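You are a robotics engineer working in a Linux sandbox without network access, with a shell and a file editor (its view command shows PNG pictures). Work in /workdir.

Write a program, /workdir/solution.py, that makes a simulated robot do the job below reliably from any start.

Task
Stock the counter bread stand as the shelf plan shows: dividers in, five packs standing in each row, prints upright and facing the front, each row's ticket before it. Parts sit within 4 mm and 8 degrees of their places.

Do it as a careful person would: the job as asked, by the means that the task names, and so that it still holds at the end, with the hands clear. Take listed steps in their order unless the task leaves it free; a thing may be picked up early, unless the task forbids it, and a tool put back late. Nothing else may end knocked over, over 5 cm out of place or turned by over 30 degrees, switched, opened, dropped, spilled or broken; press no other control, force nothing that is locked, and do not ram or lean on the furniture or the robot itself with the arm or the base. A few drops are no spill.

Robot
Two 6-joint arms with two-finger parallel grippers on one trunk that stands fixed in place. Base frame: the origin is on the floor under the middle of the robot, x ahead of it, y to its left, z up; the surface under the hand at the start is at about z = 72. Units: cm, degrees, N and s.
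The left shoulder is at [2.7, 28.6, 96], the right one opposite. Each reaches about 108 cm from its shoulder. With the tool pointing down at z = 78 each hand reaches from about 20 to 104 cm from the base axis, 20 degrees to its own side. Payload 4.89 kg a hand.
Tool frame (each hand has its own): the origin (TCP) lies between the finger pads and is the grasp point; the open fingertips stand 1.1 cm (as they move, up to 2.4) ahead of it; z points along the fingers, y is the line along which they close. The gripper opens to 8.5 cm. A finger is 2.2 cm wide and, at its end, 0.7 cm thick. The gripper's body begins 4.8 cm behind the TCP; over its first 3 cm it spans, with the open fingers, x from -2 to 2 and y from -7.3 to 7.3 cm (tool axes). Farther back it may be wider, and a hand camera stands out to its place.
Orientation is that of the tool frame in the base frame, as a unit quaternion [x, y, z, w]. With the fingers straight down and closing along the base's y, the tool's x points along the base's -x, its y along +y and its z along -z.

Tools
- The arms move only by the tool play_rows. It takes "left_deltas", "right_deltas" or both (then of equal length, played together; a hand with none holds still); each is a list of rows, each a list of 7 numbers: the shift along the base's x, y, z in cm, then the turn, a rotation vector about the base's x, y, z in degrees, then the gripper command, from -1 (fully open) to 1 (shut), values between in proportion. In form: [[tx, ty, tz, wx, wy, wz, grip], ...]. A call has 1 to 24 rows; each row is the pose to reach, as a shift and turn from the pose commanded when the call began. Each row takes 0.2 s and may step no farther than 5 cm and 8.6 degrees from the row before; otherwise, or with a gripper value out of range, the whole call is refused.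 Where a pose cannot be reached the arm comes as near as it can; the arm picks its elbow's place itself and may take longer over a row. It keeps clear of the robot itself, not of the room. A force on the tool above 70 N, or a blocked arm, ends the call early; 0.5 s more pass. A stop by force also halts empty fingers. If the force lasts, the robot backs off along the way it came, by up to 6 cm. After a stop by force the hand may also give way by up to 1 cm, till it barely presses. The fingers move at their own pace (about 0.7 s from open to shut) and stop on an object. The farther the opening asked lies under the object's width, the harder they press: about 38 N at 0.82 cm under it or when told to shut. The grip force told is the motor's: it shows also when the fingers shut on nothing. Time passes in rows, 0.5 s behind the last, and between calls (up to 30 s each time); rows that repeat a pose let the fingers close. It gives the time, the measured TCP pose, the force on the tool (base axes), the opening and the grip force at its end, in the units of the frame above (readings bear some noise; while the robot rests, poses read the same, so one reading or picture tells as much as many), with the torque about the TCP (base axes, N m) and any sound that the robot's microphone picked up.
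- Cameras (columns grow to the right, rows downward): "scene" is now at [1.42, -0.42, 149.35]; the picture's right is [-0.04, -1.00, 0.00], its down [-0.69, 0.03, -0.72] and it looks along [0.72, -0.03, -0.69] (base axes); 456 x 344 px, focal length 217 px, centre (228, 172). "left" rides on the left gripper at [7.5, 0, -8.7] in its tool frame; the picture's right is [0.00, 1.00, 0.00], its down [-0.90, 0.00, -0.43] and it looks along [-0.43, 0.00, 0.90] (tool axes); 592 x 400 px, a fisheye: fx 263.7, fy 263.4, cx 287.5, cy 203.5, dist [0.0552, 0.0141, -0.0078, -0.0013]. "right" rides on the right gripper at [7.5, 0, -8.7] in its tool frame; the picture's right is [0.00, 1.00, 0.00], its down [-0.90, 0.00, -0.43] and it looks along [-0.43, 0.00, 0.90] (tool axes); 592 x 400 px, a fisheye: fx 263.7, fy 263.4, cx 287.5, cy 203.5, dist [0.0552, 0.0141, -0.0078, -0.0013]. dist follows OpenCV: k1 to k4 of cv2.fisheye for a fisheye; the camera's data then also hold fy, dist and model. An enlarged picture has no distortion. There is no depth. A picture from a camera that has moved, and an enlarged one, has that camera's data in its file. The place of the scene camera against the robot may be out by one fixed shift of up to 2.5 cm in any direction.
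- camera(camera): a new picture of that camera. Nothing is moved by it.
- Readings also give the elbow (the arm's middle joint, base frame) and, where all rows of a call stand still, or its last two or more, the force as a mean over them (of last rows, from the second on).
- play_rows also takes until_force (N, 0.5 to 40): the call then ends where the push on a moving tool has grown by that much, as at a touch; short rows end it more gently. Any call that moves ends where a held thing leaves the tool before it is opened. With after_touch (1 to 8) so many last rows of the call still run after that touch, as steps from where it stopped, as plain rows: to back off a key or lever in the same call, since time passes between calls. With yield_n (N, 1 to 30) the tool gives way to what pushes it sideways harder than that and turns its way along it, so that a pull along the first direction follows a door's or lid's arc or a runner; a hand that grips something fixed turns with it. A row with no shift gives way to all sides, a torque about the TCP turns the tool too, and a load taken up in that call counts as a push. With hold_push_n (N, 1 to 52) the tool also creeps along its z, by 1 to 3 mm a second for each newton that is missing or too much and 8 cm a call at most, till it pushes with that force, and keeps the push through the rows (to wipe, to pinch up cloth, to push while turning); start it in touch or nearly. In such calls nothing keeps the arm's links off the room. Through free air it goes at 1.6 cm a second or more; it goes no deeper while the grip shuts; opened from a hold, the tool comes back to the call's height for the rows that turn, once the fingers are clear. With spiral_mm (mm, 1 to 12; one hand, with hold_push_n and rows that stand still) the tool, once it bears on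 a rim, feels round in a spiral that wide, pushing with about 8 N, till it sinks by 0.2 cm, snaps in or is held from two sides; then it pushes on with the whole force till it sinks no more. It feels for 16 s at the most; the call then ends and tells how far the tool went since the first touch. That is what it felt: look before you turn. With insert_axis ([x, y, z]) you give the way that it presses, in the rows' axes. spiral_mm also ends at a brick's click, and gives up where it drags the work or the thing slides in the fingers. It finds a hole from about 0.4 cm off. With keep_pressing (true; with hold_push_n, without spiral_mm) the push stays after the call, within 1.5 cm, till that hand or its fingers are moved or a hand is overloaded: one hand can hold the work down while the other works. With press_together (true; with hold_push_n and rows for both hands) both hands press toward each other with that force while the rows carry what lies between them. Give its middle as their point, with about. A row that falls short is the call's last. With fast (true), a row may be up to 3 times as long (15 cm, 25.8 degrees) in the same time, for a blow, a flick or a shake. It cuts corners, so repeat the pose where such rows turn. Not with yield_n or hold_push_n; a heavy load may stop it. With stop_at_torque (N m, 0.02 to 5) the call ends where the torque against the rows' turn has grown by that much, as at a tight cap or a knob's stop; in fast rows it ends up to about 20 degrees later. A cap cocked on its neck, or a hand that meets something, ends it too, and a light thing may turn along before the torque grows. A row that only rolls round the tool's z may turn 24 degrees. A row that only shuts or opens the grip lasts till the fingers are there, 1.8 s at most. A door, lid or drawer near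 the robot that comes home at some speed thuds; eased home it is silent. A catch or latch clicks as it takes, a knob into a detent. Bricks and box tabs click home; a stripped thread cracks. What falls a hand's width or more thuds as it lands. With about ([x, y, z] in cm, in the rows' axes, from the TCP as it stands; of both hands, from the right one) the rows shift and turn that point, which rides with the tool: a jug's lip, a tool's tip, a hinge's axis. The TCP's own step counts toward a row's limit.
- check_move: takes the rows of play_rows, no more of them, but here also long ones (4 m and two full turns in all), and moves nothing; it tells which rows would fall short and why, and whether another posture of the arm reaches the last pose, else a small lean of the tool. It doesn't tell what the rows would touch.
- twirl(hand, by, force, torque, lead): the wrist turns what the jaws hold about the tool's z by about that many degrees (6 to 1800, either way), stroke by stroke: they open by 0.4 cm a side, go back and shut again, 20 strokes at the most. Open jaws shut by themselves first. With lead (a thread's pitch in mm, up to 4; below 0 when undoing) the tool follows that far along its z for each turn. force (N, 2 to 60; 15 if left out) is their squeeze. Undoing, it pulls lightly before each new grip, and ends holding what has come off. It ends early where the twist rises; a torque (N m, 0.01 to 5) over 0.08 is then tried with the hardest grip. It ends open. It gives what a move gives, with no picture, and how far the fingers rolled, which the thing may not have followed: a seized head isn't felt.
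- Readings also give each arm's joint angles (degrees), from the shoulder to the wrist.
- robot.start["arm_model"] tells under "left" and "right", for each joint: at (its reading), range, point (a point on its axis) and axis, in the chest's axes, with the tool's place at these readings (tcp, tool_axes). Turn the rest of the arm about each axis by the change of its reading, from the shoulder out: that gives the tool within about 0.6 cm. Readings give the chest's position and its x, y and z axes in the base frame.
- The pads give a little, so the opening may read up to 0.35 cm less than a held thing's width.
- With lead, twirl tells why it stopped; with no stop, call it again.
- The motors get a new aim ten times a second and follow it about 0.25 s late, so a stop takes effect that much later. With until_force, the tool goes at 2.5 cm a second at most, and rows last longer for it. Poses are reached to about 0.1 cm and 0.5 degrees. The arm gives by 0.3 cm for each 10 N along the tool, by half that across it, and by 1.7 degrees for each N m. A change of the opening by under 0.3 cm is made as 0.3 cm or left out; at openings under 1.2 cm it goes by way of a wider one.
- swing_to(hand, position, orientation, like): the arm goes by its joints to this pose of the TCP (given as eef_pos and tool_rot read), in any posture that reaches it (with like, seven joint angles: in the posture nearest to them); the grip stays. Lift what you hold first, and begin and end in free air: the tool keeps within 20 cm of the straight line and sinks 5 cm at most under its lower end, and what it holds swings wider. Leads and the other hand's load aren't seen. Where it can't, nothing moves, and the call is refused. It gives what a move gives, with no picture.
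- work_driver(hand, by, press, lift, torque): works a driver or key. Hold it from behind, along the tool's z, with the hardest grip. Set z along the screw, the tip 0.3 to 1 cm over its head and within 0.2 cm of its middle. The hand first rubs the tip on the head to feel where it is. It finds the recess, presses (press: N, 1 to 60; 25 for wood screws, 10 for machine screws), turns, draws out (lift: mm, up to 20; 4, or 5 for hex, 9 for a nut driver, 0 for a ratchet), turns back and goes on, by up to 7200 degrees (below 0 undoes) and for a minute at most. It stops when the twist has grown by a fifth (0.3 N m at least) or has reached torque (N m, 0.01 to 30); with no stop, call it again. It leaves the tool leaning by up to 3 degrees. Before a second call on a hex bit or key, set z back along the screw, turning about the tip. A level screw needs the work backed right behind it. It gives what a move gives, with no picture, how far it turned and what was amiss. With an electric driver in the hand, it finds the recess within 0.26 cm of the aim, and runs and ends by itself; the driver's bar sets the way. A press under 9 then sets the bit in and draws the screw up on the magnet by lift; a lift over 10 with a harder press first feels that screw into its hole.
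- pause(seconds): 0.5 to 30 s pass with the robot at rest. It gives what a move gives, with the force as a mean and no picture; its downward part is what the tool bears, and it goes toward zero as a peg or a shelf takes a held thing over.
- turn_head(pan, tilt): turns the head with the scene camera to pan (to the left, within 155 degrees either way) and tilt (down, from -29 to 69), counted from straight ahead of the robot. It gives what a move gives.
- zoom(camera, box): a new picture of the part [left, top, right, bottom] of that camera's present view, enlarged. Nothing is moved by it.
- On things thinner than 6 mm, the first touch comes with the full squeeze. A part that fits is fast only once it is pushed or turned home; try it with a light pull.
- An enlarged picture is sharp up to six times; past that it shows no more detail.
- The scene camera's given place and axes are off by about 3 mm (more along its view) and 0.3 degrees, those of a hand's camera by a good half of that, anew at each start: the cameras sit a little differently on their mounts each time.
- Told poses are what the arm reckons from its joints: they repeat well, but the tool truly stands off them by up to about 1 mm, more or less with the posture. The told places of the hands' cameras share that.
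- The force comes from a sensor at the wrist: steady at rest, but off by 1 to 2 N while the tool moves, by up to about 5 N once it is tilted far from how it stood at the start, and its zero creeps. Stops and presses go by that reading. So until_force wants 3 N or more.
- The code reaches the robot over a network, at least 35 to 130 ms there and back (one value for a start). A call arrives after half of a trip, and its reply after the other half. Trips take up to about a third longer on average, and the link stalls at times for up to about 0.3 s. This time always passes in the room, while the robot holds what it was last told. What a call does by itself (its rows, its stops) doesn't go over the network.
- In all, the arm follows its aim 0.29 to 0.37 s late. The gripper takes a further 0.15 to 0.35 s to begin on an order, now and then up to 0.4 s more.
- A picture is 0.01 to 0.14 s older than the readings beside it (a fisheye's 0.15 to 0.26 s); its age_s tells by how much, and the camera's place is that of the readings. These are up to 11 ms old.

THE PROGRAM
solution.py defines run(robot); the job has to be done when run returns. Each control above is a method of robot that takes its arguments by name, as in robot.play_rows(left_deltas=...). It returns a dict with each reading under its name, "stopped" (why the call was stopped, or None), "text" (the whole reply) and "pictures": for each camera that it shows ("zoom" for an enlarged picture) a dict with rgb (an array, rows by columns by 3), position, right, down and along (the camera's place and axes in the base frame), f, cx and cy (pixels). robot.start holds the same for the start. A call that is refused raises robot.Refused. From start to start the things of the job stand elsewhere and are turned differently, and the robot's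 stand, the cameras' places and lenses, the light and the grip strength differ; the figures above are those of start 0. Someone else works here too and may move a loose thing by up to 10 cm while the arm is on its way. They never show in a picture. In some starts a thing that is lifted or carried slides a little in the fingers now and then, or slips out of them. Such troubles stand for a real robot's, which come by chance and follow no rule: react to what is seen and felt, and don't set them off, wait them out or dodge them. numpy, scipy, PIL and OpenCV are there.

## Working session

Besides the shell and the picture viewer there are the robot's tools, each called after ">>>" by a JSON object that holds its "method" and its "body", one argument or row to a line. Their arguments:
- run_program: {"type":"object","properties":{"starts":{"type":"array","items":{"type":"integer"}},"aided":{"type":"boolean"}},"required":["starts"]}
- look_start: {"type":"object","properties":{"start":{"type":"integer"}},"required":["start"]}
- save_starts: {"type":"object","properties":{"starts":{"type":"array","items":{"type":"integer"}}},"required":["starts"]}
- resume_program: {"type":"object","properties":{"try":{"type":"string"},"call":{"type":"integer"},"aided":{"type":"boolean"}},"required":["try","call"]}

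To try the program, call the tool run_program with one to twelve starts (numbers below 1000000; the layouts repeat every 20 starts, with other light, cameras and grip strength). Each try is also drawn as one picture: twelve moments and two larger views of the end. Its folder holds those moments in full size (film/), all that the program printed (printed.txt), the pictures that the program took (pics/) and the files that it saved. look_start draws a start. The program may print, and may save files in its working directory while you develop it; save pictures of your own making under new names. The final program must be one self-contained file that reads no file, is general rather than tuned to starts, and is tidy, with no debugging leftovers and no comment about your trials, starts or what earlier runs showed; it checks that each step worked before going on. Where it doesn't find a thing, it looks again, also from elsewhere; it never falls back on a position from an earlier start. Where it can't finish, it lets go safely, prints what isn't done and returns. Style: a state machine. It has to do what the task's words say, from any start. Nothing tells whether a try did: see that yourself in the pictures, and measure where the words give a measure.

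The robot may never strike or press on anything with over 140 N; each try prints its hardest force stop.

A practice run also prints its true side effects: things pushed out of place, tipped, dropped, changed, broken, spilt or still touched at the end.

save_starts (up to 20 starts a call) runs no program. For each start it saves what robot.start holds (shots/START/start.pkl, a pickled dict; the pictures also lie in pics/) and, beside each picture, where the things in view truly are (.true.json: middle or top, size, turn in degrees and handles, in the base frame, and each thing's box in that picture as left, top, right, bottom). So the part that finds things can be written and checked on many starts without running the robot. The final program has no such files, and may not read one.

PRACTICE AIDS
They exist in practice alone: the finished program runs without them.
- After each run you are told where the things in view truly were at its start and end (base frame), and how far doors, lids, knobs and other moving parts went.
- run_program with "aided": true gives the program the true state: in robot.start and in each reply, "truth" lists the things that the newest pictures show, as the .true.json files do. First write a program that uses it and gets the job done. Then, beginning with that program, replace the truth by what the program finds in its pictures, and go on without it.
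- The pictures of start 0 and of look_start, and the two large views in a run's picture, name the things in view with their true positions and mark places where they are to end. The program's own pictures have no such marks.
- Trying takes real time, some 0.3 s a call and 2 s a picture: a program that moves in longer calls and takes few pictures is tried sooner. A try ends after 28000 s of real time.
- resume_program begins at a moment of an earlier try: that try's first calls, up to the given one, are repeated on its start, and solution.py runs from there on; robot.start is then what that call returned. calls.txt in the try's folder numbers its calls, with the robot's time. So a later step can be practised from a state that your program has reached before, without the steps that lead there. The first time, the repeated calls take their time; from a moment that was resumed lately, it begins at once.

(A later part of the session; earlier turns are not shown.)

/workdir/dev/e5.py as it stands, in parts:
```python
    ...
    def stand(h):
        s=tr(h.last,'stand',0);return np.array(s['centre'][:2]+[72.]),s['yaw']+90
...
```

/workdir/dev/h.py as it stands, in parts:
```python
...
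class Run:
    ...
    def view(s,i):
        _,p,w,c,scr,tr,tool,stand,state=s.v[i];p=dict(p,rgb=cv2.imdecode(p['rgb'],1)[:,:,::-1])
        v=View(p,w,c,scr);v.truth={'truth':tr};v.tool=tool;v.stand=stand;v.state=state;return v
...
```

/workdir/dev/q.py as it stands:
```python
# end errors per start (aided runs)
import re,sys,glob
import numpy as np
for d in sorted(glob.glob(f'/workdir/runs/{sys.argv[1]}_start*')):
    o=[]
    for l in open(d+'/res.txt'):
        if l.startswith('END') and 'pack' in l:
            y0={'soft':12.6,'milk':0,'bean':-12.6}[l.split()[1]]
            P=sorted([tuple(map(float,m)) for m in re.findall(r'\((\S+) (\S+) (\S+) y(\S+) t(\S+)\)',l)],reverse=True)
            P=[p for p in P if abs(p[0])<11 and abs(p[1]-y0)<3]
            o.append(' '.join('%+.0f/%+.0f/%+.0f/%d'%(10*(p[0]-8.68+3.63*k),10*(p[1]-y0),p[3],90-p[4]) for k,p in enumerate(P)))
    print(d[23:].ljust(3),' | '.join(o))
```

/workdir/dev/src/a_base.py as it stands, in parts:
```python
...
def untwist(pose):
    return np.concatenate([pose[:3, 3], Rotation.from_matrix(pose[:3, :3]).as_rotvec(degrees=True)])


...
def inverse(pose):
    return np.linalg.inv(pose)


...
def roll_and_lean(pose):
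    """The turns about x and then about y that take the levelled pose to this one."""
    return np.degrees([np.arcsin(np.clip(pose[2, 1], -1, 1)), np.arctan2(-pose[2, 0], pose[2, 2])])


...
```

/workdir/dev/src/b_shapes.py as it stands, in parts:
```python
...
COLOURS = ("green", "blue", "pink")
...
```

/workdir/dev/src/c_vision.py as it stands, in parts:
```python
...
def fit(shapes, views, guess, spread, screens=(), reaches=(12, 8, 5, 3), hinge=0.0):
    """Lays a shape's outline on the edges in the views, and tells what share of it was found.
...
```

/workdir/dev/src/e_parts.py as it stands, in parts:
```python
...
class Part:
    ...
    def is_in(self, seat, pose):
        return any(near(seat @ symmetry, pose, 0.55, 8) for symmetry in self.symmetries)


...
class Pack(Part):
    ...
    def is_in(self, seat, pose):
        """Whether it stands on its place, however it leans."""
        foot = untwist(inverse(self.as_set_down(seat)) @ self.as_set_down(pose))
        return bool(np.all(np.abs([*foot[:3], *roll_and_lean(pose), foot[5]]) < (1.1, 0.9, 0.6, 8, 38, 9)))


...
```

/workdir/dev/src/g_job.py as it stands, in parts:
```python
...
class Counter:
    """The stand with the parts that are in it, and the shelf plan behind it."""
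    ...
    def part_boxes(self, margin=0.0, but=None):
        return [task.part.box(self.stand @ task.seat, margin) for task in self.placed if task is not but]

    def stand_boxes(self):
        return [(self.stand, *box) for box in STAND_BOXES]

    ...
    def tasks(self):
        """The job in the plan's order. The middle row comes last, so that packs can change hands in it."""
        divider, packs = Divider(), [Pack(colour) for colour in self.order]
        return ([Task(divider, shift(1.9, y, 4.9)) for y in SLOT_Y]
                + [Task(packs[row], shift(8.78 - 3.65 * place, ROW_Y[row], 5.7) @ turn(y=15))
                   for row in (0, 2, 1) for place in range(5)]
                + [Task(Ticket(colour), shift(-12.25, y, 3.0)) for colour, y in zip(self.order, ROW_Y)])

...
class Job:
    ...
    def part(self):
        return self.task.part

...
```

```bash
cd /workdir/dev && cat h.py && cat > t55.py <<'E'
exec(open('/workdir/dev/h.py').read())
for d in sorted(glob.glob('/workdir/runs/030_start*'))[:int(sys.argv[1])]:
    R=Run(d.split('/')[-1]);I=[i for i,e in enumerate(R.v) if e[8]=='inspect' and e[1]['rgb'] is not None][:2]
    C=Counter();C.order=COLOURS;C.placed=C.tasks();o=[]
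    V=[R.view(i) for i in I];C.stand=R.v[I[-1]][7]
    for t in C.placed[2:]:
        f=fit(t.part.shapes,V,C.stand@t.seat,t.part.play_in_seat,C.stand_boxes()+C.part_boxes(-0.3,t))
        e=untwist(inverse(C.stand@t.seat)@f.pose)
        o.append('%d:%+.0f,%+.0f,%+.0f%s'%(10*f.share,10*(inverse(C.stand)@f.pose-t.seat)[0,3],10*(inverse(C.stand)@f.pose-t.seat)[1,3],roll_and_lean(f.pose)[1],'' if t.part.is_in(C.stand@t.seat,f.pose) else '!!'))
    print(d[-2:],*o)
E
python t55.py 12
```

```text
# dev harness
import pickle,glob,time,sys,os
for _f in sorted(glob.glob('/workdir/dev/src/*.py')): exec(compile(open(_f).read(),_f,'exec'))
note=lambda *a:None
np.set_printoptions(suppress=True,linewidth=220,precision=2)
ST=(1,3,4,8,10,11)
def wp(picture):
    pixels = cv2.GaussianBlur(picture["rgb"], (0, 0), 2).reshape(-1, 3)
    low, high = np.percentile(pixels.min(1), [75, 95])
    return np.median(pixels[(pixels.min(1) >= low) & (pixels.min(1) <= high)], axis=0)
def load(s): return pickle.load(open(f'/workdir/runs/009_start{s}/log.pkl','rb'))
def truth(p,name):
    o=[]
    for t in p['truth']:
        if name in t['name']:
            P=shift(*t['centre'])@turn(z=t['yaw']+90)
            if 'stand' in t['name']: P[2,3]=72
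            if 'pack' in t['name']: P=P@turn(y=90-t['tilt'])
            o.append(P)
    return o
def overlay(view,items,scale=1,screens=(),reach=3):
    im=np.clip(view.colour*200,0,255).astype(np.uint8)[:,:,::-1].copy()
    im=cv2.resize(im,None,fx=scale,fy=scale,interpolation=cv2.INTER_CUBIC)
    Q=lambda q:tuple(np.round(16*((q+.5)*scale-.5)).astype(int).tolist())
    for shape,pose in items:
        a,b=shape.contour(apply(inverse(pose),view.eye))
        for u,v in zip(view.project(apply(pose,a)),view.project(apply(pose,b))): cv2.line(im,Q(u),Q(v),(0,0,255),1,cv2.LINE_AA,4)
        for e in Outline(shape,pose,view,reach,screens).edges: cv2.circle(im,Q(e),14,(0,255,255),-1,cv2.LINE_AA,4)
    return im
def mont(ims,cols,out='/tmp/m.png'):
    h=max(i.shape[0] for i in ims);w=max(i.shape[1] for i in ims);rows=(len(ims)+cols-1)//cols
    M=np.zeros((rows*h,cols*w,3),np.uint8)
    for k,i in enumerate(ims):
        if i.ndim==2: i=np.dstack([np.clip(i*255,0,255).astype(np.uint8)]*3)
        M[k//cols*h:k//cols*h+i.shape[0],k%cols*w:k%cols*w+i.shape[1]]=i
    cv2.imwrite(out,M)
def err(P,T): return untwist(inverse(levelled(T))@P@inverse(T)@levelled(T))
def old(run):
    L=pickle.load(open(f'/workdir/runs/{run}/log.pkl','rb'))
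    for p in L:
        if 'tcp' in p:
            T=shift(*p['tcp']);T[:3,:3]=Rotation.from_quat(p['q']).as_matrix();p['tool']=T
    return L
def resid(v,items,k=10,screens=(),reach=5):
    im=overlay(v,[])
    for sh,P in items:
        o=Outline(sh,P,v,reach,screens)
        for e,n,r in zip(o.edges,o.normals,o.misses(P)): cv2.line(im,tuple(e.round().astype(int).tolist()),tuple((e-k*r*n).round().astype(int).tolist()),(0,0,255) if r<0 else (0,255,0))
    return im
PADSCR=[(turn(z=a),(-3,4.85,-2.3),(3,9,0.85)) for a in (0,180)]
def padcal(L,idx,side):
    w=wp(L[idx[1]]);comp=dict(L[idx[0]]);comp['rgb']=np.max([L[i]['rgb'] for i in idx],0)
    v=View(comp,w,np.eye(4));m=twist(np.mean([untwist(inverse(L[i]['hands'][side][0])@View(L[i],w,np.eye(4)).pose) for i in idx],0));v.pose=m
    v.screens=[(turn(z=a),(-3,4.85,-5),(3,9,0.85)) for a in (0,180)]+[(np.eye(4),(-1.3,-9,-2.7),(0,9,-2.3))]
    f=fit([OPEN_PADS],[v],np.eye(4),[.2,.2,.2,.2,.2,.2],reaches=(16,8,5,3))
    return w,inverse(m)@inverse(f.pose)@m
def calviews(s):
    L=load(s);C={'left':padcal(L,(6,7,8),'left'),'right':padcal(L,(12,13,14),'right'),'scene':(wp(L[4]),np.eye(4))}
    for p in L: p['view']=View(p,*C[p['cam']],gripper_boxes(*p['hands'][p['cam']]) if p['cam']!='scene' else ())
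    return L
def modelfit(build,x0,sig,obs,rounds=4,reaches=(8,5,3)):
    """obs: (view, guess, spread, screens)"""
    x=np.array(x0,float);n=len(x)
    for rd in range(rounds):
        sh=build(x);D=[build(x+0.01*e) for e in np.eye(n)]
        A=np.diag(1/np.array(sig)**2);b=(x-x0)/np.array(sig)**2;out=[];rms=[]
        for v,G,sp,scr in obs:
            f=fit(sh,[v],G,sp,scr,reaches);out.append(f);J=[];R=[];piv=levelled(G);rest=inverse(piv)@G;off=untwist(inverse(piv)@f.pose@inverse(rest))
            for k,s in enumerate(sh):
                o=Outline(s,f.pose,v,4,scr)
                if not len(o.points): continue
                d=s.ends-s.starts;t=np.clip(((o.points[:,None]-s.starts)*d).sum(2)/((d*d).sum(1)+1e-12),0,1)
                e=np.linalg.norm(s.starts+t[...,None]*d-o.points[:,None],axis=2).argmin(1);t=t[np.arange(len(e)),e][:,None]
                r=o.misses(f.pose);cols=[(o.misses(piv@twist(off+0.01*a)@rest)-r)/.01 for a in np.eye(6)]
                for dd in D:
                    o.points=dd[k].starts[e]*(1-t)+dd[k].ends[e]*t;cols.append((o.misses(f.pose)-r)/.01)
                J.append(np.column_stack(cols));R.append(r)
            if not J: continue
            J=np.vstack(J);R=np.concatenate(R);W=J.T/(1+R**2)/4;H=W@J;g=W@R;sp=np.maximum(sp,1e-3)
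            H[:6,:6]+=np.diag(sp**-2.);g[:6]+=off/sp**2;K=H[6:,:6]@np.linalg.inv(H[:6,:6])
            A+=H[6:,6:]-K@H[:6,6:];b+=g[6:]-K@g[:6];rms.append(np.median(abs(R)))
        x-=np.linalg.solve(A,b);print(rd,x,'med',np.mean(rms).round(2),'share',np.mean([f.share for f in out]).round(2))
    print('sd',np.sqrt(np.diag(np.linalg.inv(A))))
    return x,out
def scenecal(L):
    T=truth(L[6],'stand')[0];S=fit([STAND,SLOTS],[L[i]['view'] for i in (6,7,8,12,13,14)],T,[.5,.5,0,0,0,1]).pose
    V=[L[i]['view'] for i in range(1,6)]
    f=fit([STAND],V,slide(STAND,V[0],S,4).pose,[1.5,1.5,1.5,0,0,.3],reaches=(16,10,5,3))
    for i in range(6): L[i]['view'].pose=S@inverse(f.pose)@L[i]['view'].pose
    return S,f
def mosaic(L):
    ref=L[4]['view'];v=View(L[4],np.ones(3),np.eye(4));v.pose=ref.pose;v.centre=ref.centre+[450,220];v.size=np.array([1400,620])
    g=np.stack(np.meshgrid(np.arange(1400),np.arange(620)),-1);v.colour=np.zeros((620,1400,3),np.float32)
    for i in (0,1,2,5,3,4):
        u=L[i]['view'];q=(g-v.centre)/v.focal*u.focal+u.centre;ok=np.all((q>1)&(q<u.size-2),-1);v.colour[ok]=sample(u.colour,q)[ok]
    return v
class Run:
    def __init__(s,name):
        s.ev=pickle.load(open(glob.glob(f'/workdir/runs/{name}/log.pkl')[0],'rb'));s.v=[e for e in s.ev if e[0]=='view'];s.calls={e[1]:e[3] for e in s.ev if e[0]=='call'}
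    def view(s,i):
        _,p,w,c,scr,tr,tool,stand,state=s.v[i];p=dict(p,rgb=cv2.imdecode(p['rgb'],1)[:,:,::-1])
        v=View(p,w,c,scr);v.truth={'truth':tr};v.tool=tool;v.stand=stand;v.state=state;return v
    def notes(s,i):
        k=[j for j,e in enumerate(s.ev) if e is s.v[i]][0];o=[]
        for e in s.ev[k+1:]:
            if e[0]=='view': break
            if e[0]=='note': o.append(e[1:])
        return o
NAMES={'green':'soft roll pack','blue':'milk roll pack','pink':'bean roll pack'}
def packviews():
    "(tag, view, colour, true loose packs)"
    for r in ('015_start12','015_start1','015_start8','013_start7'):
        R=Run(r);first=None;done=collections.Counter()
        for i,e in enumerate(R.v):
            n=[x[1] for k in (i,i+1) if k<len(R.v) for x in R.notes(k) if x[0]=='part']
            if e[8] in('find','approach') and e[1]['f']<500 and (n and 'pack' in n[0][0] or r=='015_start1' and 90<i<97):
                v=R.view(i);c=n[0][0].split()[0] if n else 'blue';T=[t for t in truth(v.truth,NAMES[c]) if t[2,3]<76.5]
                if n and n[0][2][2,3]>76.5: continue
                if c=='pink':
                    if T: first=T[0]
                    if first is None: continue
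                    T=[shift(*(5.17*k*levelled(first)[:3,0]))@first for k in range(5)];k=min(range(5),key=lambda k:apart(T[k],n[0][2])[0]);T=T[k:]
                if T: yield (r,i,e[8]),v,c,T
40 8:-2,+0,+12 5:-1,-1,+13 5:-1,-1,+14 6:+1,-2,+12 6:-0,-1,+20 8:-2,+2,+14 6:-1,+1,+16 6:-0,+0,+14 6:-1,+2,+21 6:-1,+2,+21 7:-2,-1,+13 8:-2,+1,+12 8:-1,+0,+12 6:+1,+1,+10 5:-0,+1,+20 6:-1,-1,+3 0:-0,+0,-0 3:+1,+1,-2
41 7:+1,+0,+13 7:+2,+1,+12 7:+3,+0,+11 7:+2,+0,+13 7:+1,-1,+19 8:+2,-0,+14 6:+2,-0,+13 6:+2,+0,+13 6:+1,-2,+16 6:-1,-2,+21 8:+1,+1,+13 7:+1,+1,+12 7:+1,+0,+13 6:+2,-0,+12 6:+1,+0,+17 6:-1,+0,+2 4:+1,+1,-4 3:+0,-0,-0
42 8:-2,-0,+13 5:-0,-2,+13 5:+0,-2,+14 7:+1,+0,+14 7:-0,-2,+19 7:-2,+1,+16 6:-1,+1,+16 6:-1,+1,+17 6:-0,-0,+16 6:-1,+1,+19 8:-2,+1,+15 7:-1,+1,+11 7:-0,+2,+11 6:+1,-0,+11 6:+0,+0,+17 7:-1,-1,+4 5:+2,-0,-4 4:+2,-0,-4
43 8:-14,+2,+6 6:+20,-1,+8!! 0:+3,-0,+16 0:-0,+0,+15 0:+0,+0,+15 8:-6,+3,+15 1:-4,+0,+14 5:+18,+1,+12!! 0:-0,+0,+15 4:-11,+1,-0 8:-11,+0,+3 5:+19,-1,+12!! 0:+4,-0,+16 0:+0,+0,+15 0:-0,+0,+15 7:-2,-2,+2 5:-1,-1,+2 6:+1,-0,-3
44 8:-1,-0,+13 7:+0,-1,+10 7:+0,-0,+15 7:+3,-2,+10 7:+0,-1,+21 7:-0,-1,+19 6:+1,-0,+12 7:+1,-0,+13 6:+1,-1,+17 6:+0,+1,+20 8:-1,+0,+15 8:-1,+2,+14 7:+0,+0,+13 7:+2,+0,+10 6:+0,-0,+20 6:+0,-1,+1 4:+1,-0,-1 4:+1,+1,-2
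45 8:-1,-1,+12 6:-1,-2,+13 6:+0,-1,+11 6:+3,-1,+8 6:+0,-1,+19 7:-1,+1,+16 6:-1,+0,+14 7:+1,+0,+13 6:+0,-0,+19 6:+0,-0,+20 8:-2,-0,+15 7:-1,+0,+13 7:-0,+0,+11 6:+1,+0,+11 6:+0,+0,+18 7:+0,-0,+0 4:+1,-0,-3 4:-1,+1,+4
46 8:-1,-2,+13 6:-2,-2,+14 6:-0,-2,+14 6:+0,-1,+14 7:+0,-0,+21 8:-1,+1,+16 6:-1,+1,+15 6:+1,-0,+12 6:+0,+0,+18 6:-1,-1,+21 8:-2,-1,+14 7:-2,-0,+15 7:+0,-0,+13 6:+1,-1,+12 6:-0,+0,+19 8:-0,-0,+0 5:+2,+0,-5 4:+1,+0,-2
47 7:-1,-0,+12 6:-0,-0,+11 6:+1,-1,+12 7:+1,-1,+13 7:+0,-2,+19 7:-1,+1,+14 6:+0,-1,+14 7:+1,+0,+12 6:+0,+0,+20 6:-0,-0,+19 8:-1,+1,+15 7:-0,+1,+13 7:+1,+1,+12 6:+2,-0,+9 6:+1,+1,+18 7:-0,+0,-0 4:+2,+0,-4 4:+0,-1,-2
48 8:-1,-1,+13 6:-1,-0,+13 5:+0,-1,+13 6:+2,-1,+12 6:+0,-1,+21 8:-1,+3,+14 6:-1,+2,+15 7:-0,+2,+15 6:-0,+2,+18 6:-1,-0,+20 8:-1,-0,+13 7:-1,+1,+12 7:+0,+0,+11 6:+2,+1,+11 6:+1,-1,+17 7:-0,-1,+0 5:+1,-1,-4 4:+1,-0,-2
49 8:-1,-1,+12 6:-1,-2,+11 7:+1,-2,+9 7:+2,-2,+12 7:+0,-2,+21 8:-1,+0,+14 6:+0,+1,+14 7:+1,-0,+14 5:+1,+0,+18 6:-1,+0,+21 8:-2,-0,+14 6:-0,-0,+11 7:+1,+1,+12 5:+1,+0,+13 6:-0,+1,+22 7:-0,-0,-0 6:+1,-0,-4 4:+0,-0,-2
50 8:-0,-0,+11 6:+1,-1,+10 7:+2,-2,+10 7:+1,-1,+15 7:-0,-1,+24 8:-0,+1,+15 7:+0,-1,+12 7:+1,-1,+13 6:+0,-1,+19 6:-1,-0,+21 8:-1,+0,+14 6:+0,-1,+12 7:+2,-0,+13 6:+2,+0,+9 6:-1,+0,+23 7:+0,-0,-1 5:+1,+0,-4 3:-0,-0,-1
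51 7:-0,-1,+12 6:-1,-0,+11 6:+1,-0,+11 6:+1,-1,+14 6:+0,-3,+23 7:-1,+1,+13 7:+0,+0,+12 7:+1,-0,+13 6:+1,-1,+18 6:-0,-0,+23 7:-1,+1,+13 6:-0,+0,+12 7:-0,+1,+12 6:+2,+1,+9 5:+0,-0,+21 7:-2,-1,+4 4:+1,-0,-4 3:+0,-0,+0
```

```bash
cd /workdir/dev; for r in 024 025 026 031 032; do echo $r; python q.py $r | cut -c1-260; done; ls ../runs/030_start50 ../runs/032_start5
```

```text
024
15   |  | 
025
20  +0/+2/+0/16 +0/+1/+0/15 +1/+2/+0/16 +1/+1/+0/17 +1/+1/+0/18 | +0/+2/+0/15 +0/+2/+1/16 +1/-1/+1/18 +1/+1/+1/18 +1/+1/+1/19 | +1/+2/+0/17
21  +0/+0/+0/16 -0/+2/+1/16 +1/+2/+1/17 +0/+1/+1/18 +0/+0/+2/17 | +0/+1/+0/17 -0/+1/+2/14 +1/+1/+1/16 +1/+0/+3/15 | +0/+1/+0/15
23  +0/+2/+0/16 -0/+3/+0/17 +1/+3/+0/15 +1/+1/+0/15 +1/+0/+0/15 | +1/-3/+0/14 -18/-1/-5/89 -80/+2/-178/53 | +1/+2/+0/17
24  +0/+2/+0/15 -1/+2/+0/35 -12/+0/+3/-9 | +0/+1/+1/19 +0/+0/+1/17 +1/+1/+0/12 +2/+2/+0/16 | +0/+1/+0/15
30  +0/-1/+0/16 +0/-1/+0/16 +1/+0/+0/16 +1/-1/+0/17 +2/+0/+0/18 | -1/+1/+0/14 -0/+0/+0/15 -0/-1/+0/16 +0/+1/+1/18 | -1/-1/+0/14
31  +1/+0/+0/17 +2/-1/+0/15 +2/+0/+0/17 +2/+1/+0/17 +2/+0/+0/18 | +1/-0/-1/15 +2/-0/-1/14 +2/+0/+0/16 +2/+1/+1/17 +2/+2/+1/18 | -1/+1/+0/17
33  -1/+1/+0/15 -0/+0/+0/14 -0/+0/+0/15 +0/+0/+0/16 +0/+0/+0/18 | -1/+1/+0/18 -0/+1/+1/15 -0/+0/+1/16 +0/+1/+1/16 | +1/+0/+0/13
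36  +0/+0/+0/15 +2/+1/+0/16 +2/+1/+0/16 +2/+0/+0/17 +1/+0/+1/18 | +0/+1/+0/17 +0/+1/+1/17 +1/+1/+0/17 +0/+1/+1/19 +0/+1/+1/20 | +0/+2/+0/17
38  -1/+2/+0/17 -0/+2/+2/17 -0/+1/+0/15 +1/+1/+2/17 +1/+0/+2/17 | +0/+1/+0/15 +0/+1/+0/16 +1/+1/+2/16 +1/+0/+2/17 +1/+1/+2/18 | +2/+3/+0/17
39  +1/+0/+0/17 +2/-1/+0/15 +2/+0/+0/15 +2/+1/+0/18 +2/+0/+0/18 | -1/-2/+0/20 -0/+0/+0/17 -0/-1/+1/17 +0/+1/+0/17 | -1/+0/-1/17
026
12   |  | 
14   |  | 
2    |  | 
5    |  | 
6    |  | 
7    |  | 
8    |  | 
9    |  | 
031
40   |  | 
43   |  | 
51   |  | 
032
11  +2/+0/-1/15 +2/+1/+0/14 +3/+2/+0/15 +3/+1/+0/13 +3/+1/+0/15 |  | -1/-1/-1/16
13  -1/+2/+0/16 -0/+2/+1/14 -0/-1/+1/19 +0/+1/+1/14 +0/+0/+0/16 |  | +1/+1/+0/17
19  +1/-2/-1/16 +2/-2/-1/16 +2/-2/+0/18 +2/-1/+0/15 +1/-1/+0/17 |  | -1/-2/-1/17
5   +0/-2/-1/16 +0/-1/+0/14 +1/-1/+0/17 +1/+0/+0/17 +1/+0/+1/18 |  | +0/-1/-1/15
../runs/030_start50:
calls.txt
end.png
film.png
log.pkl
printed.txt
res.txt
solution.py

../runs/032_start5:
calls.txt
end.png
film.png
log.pkl
printed.txt
res.txt
solution.py
```

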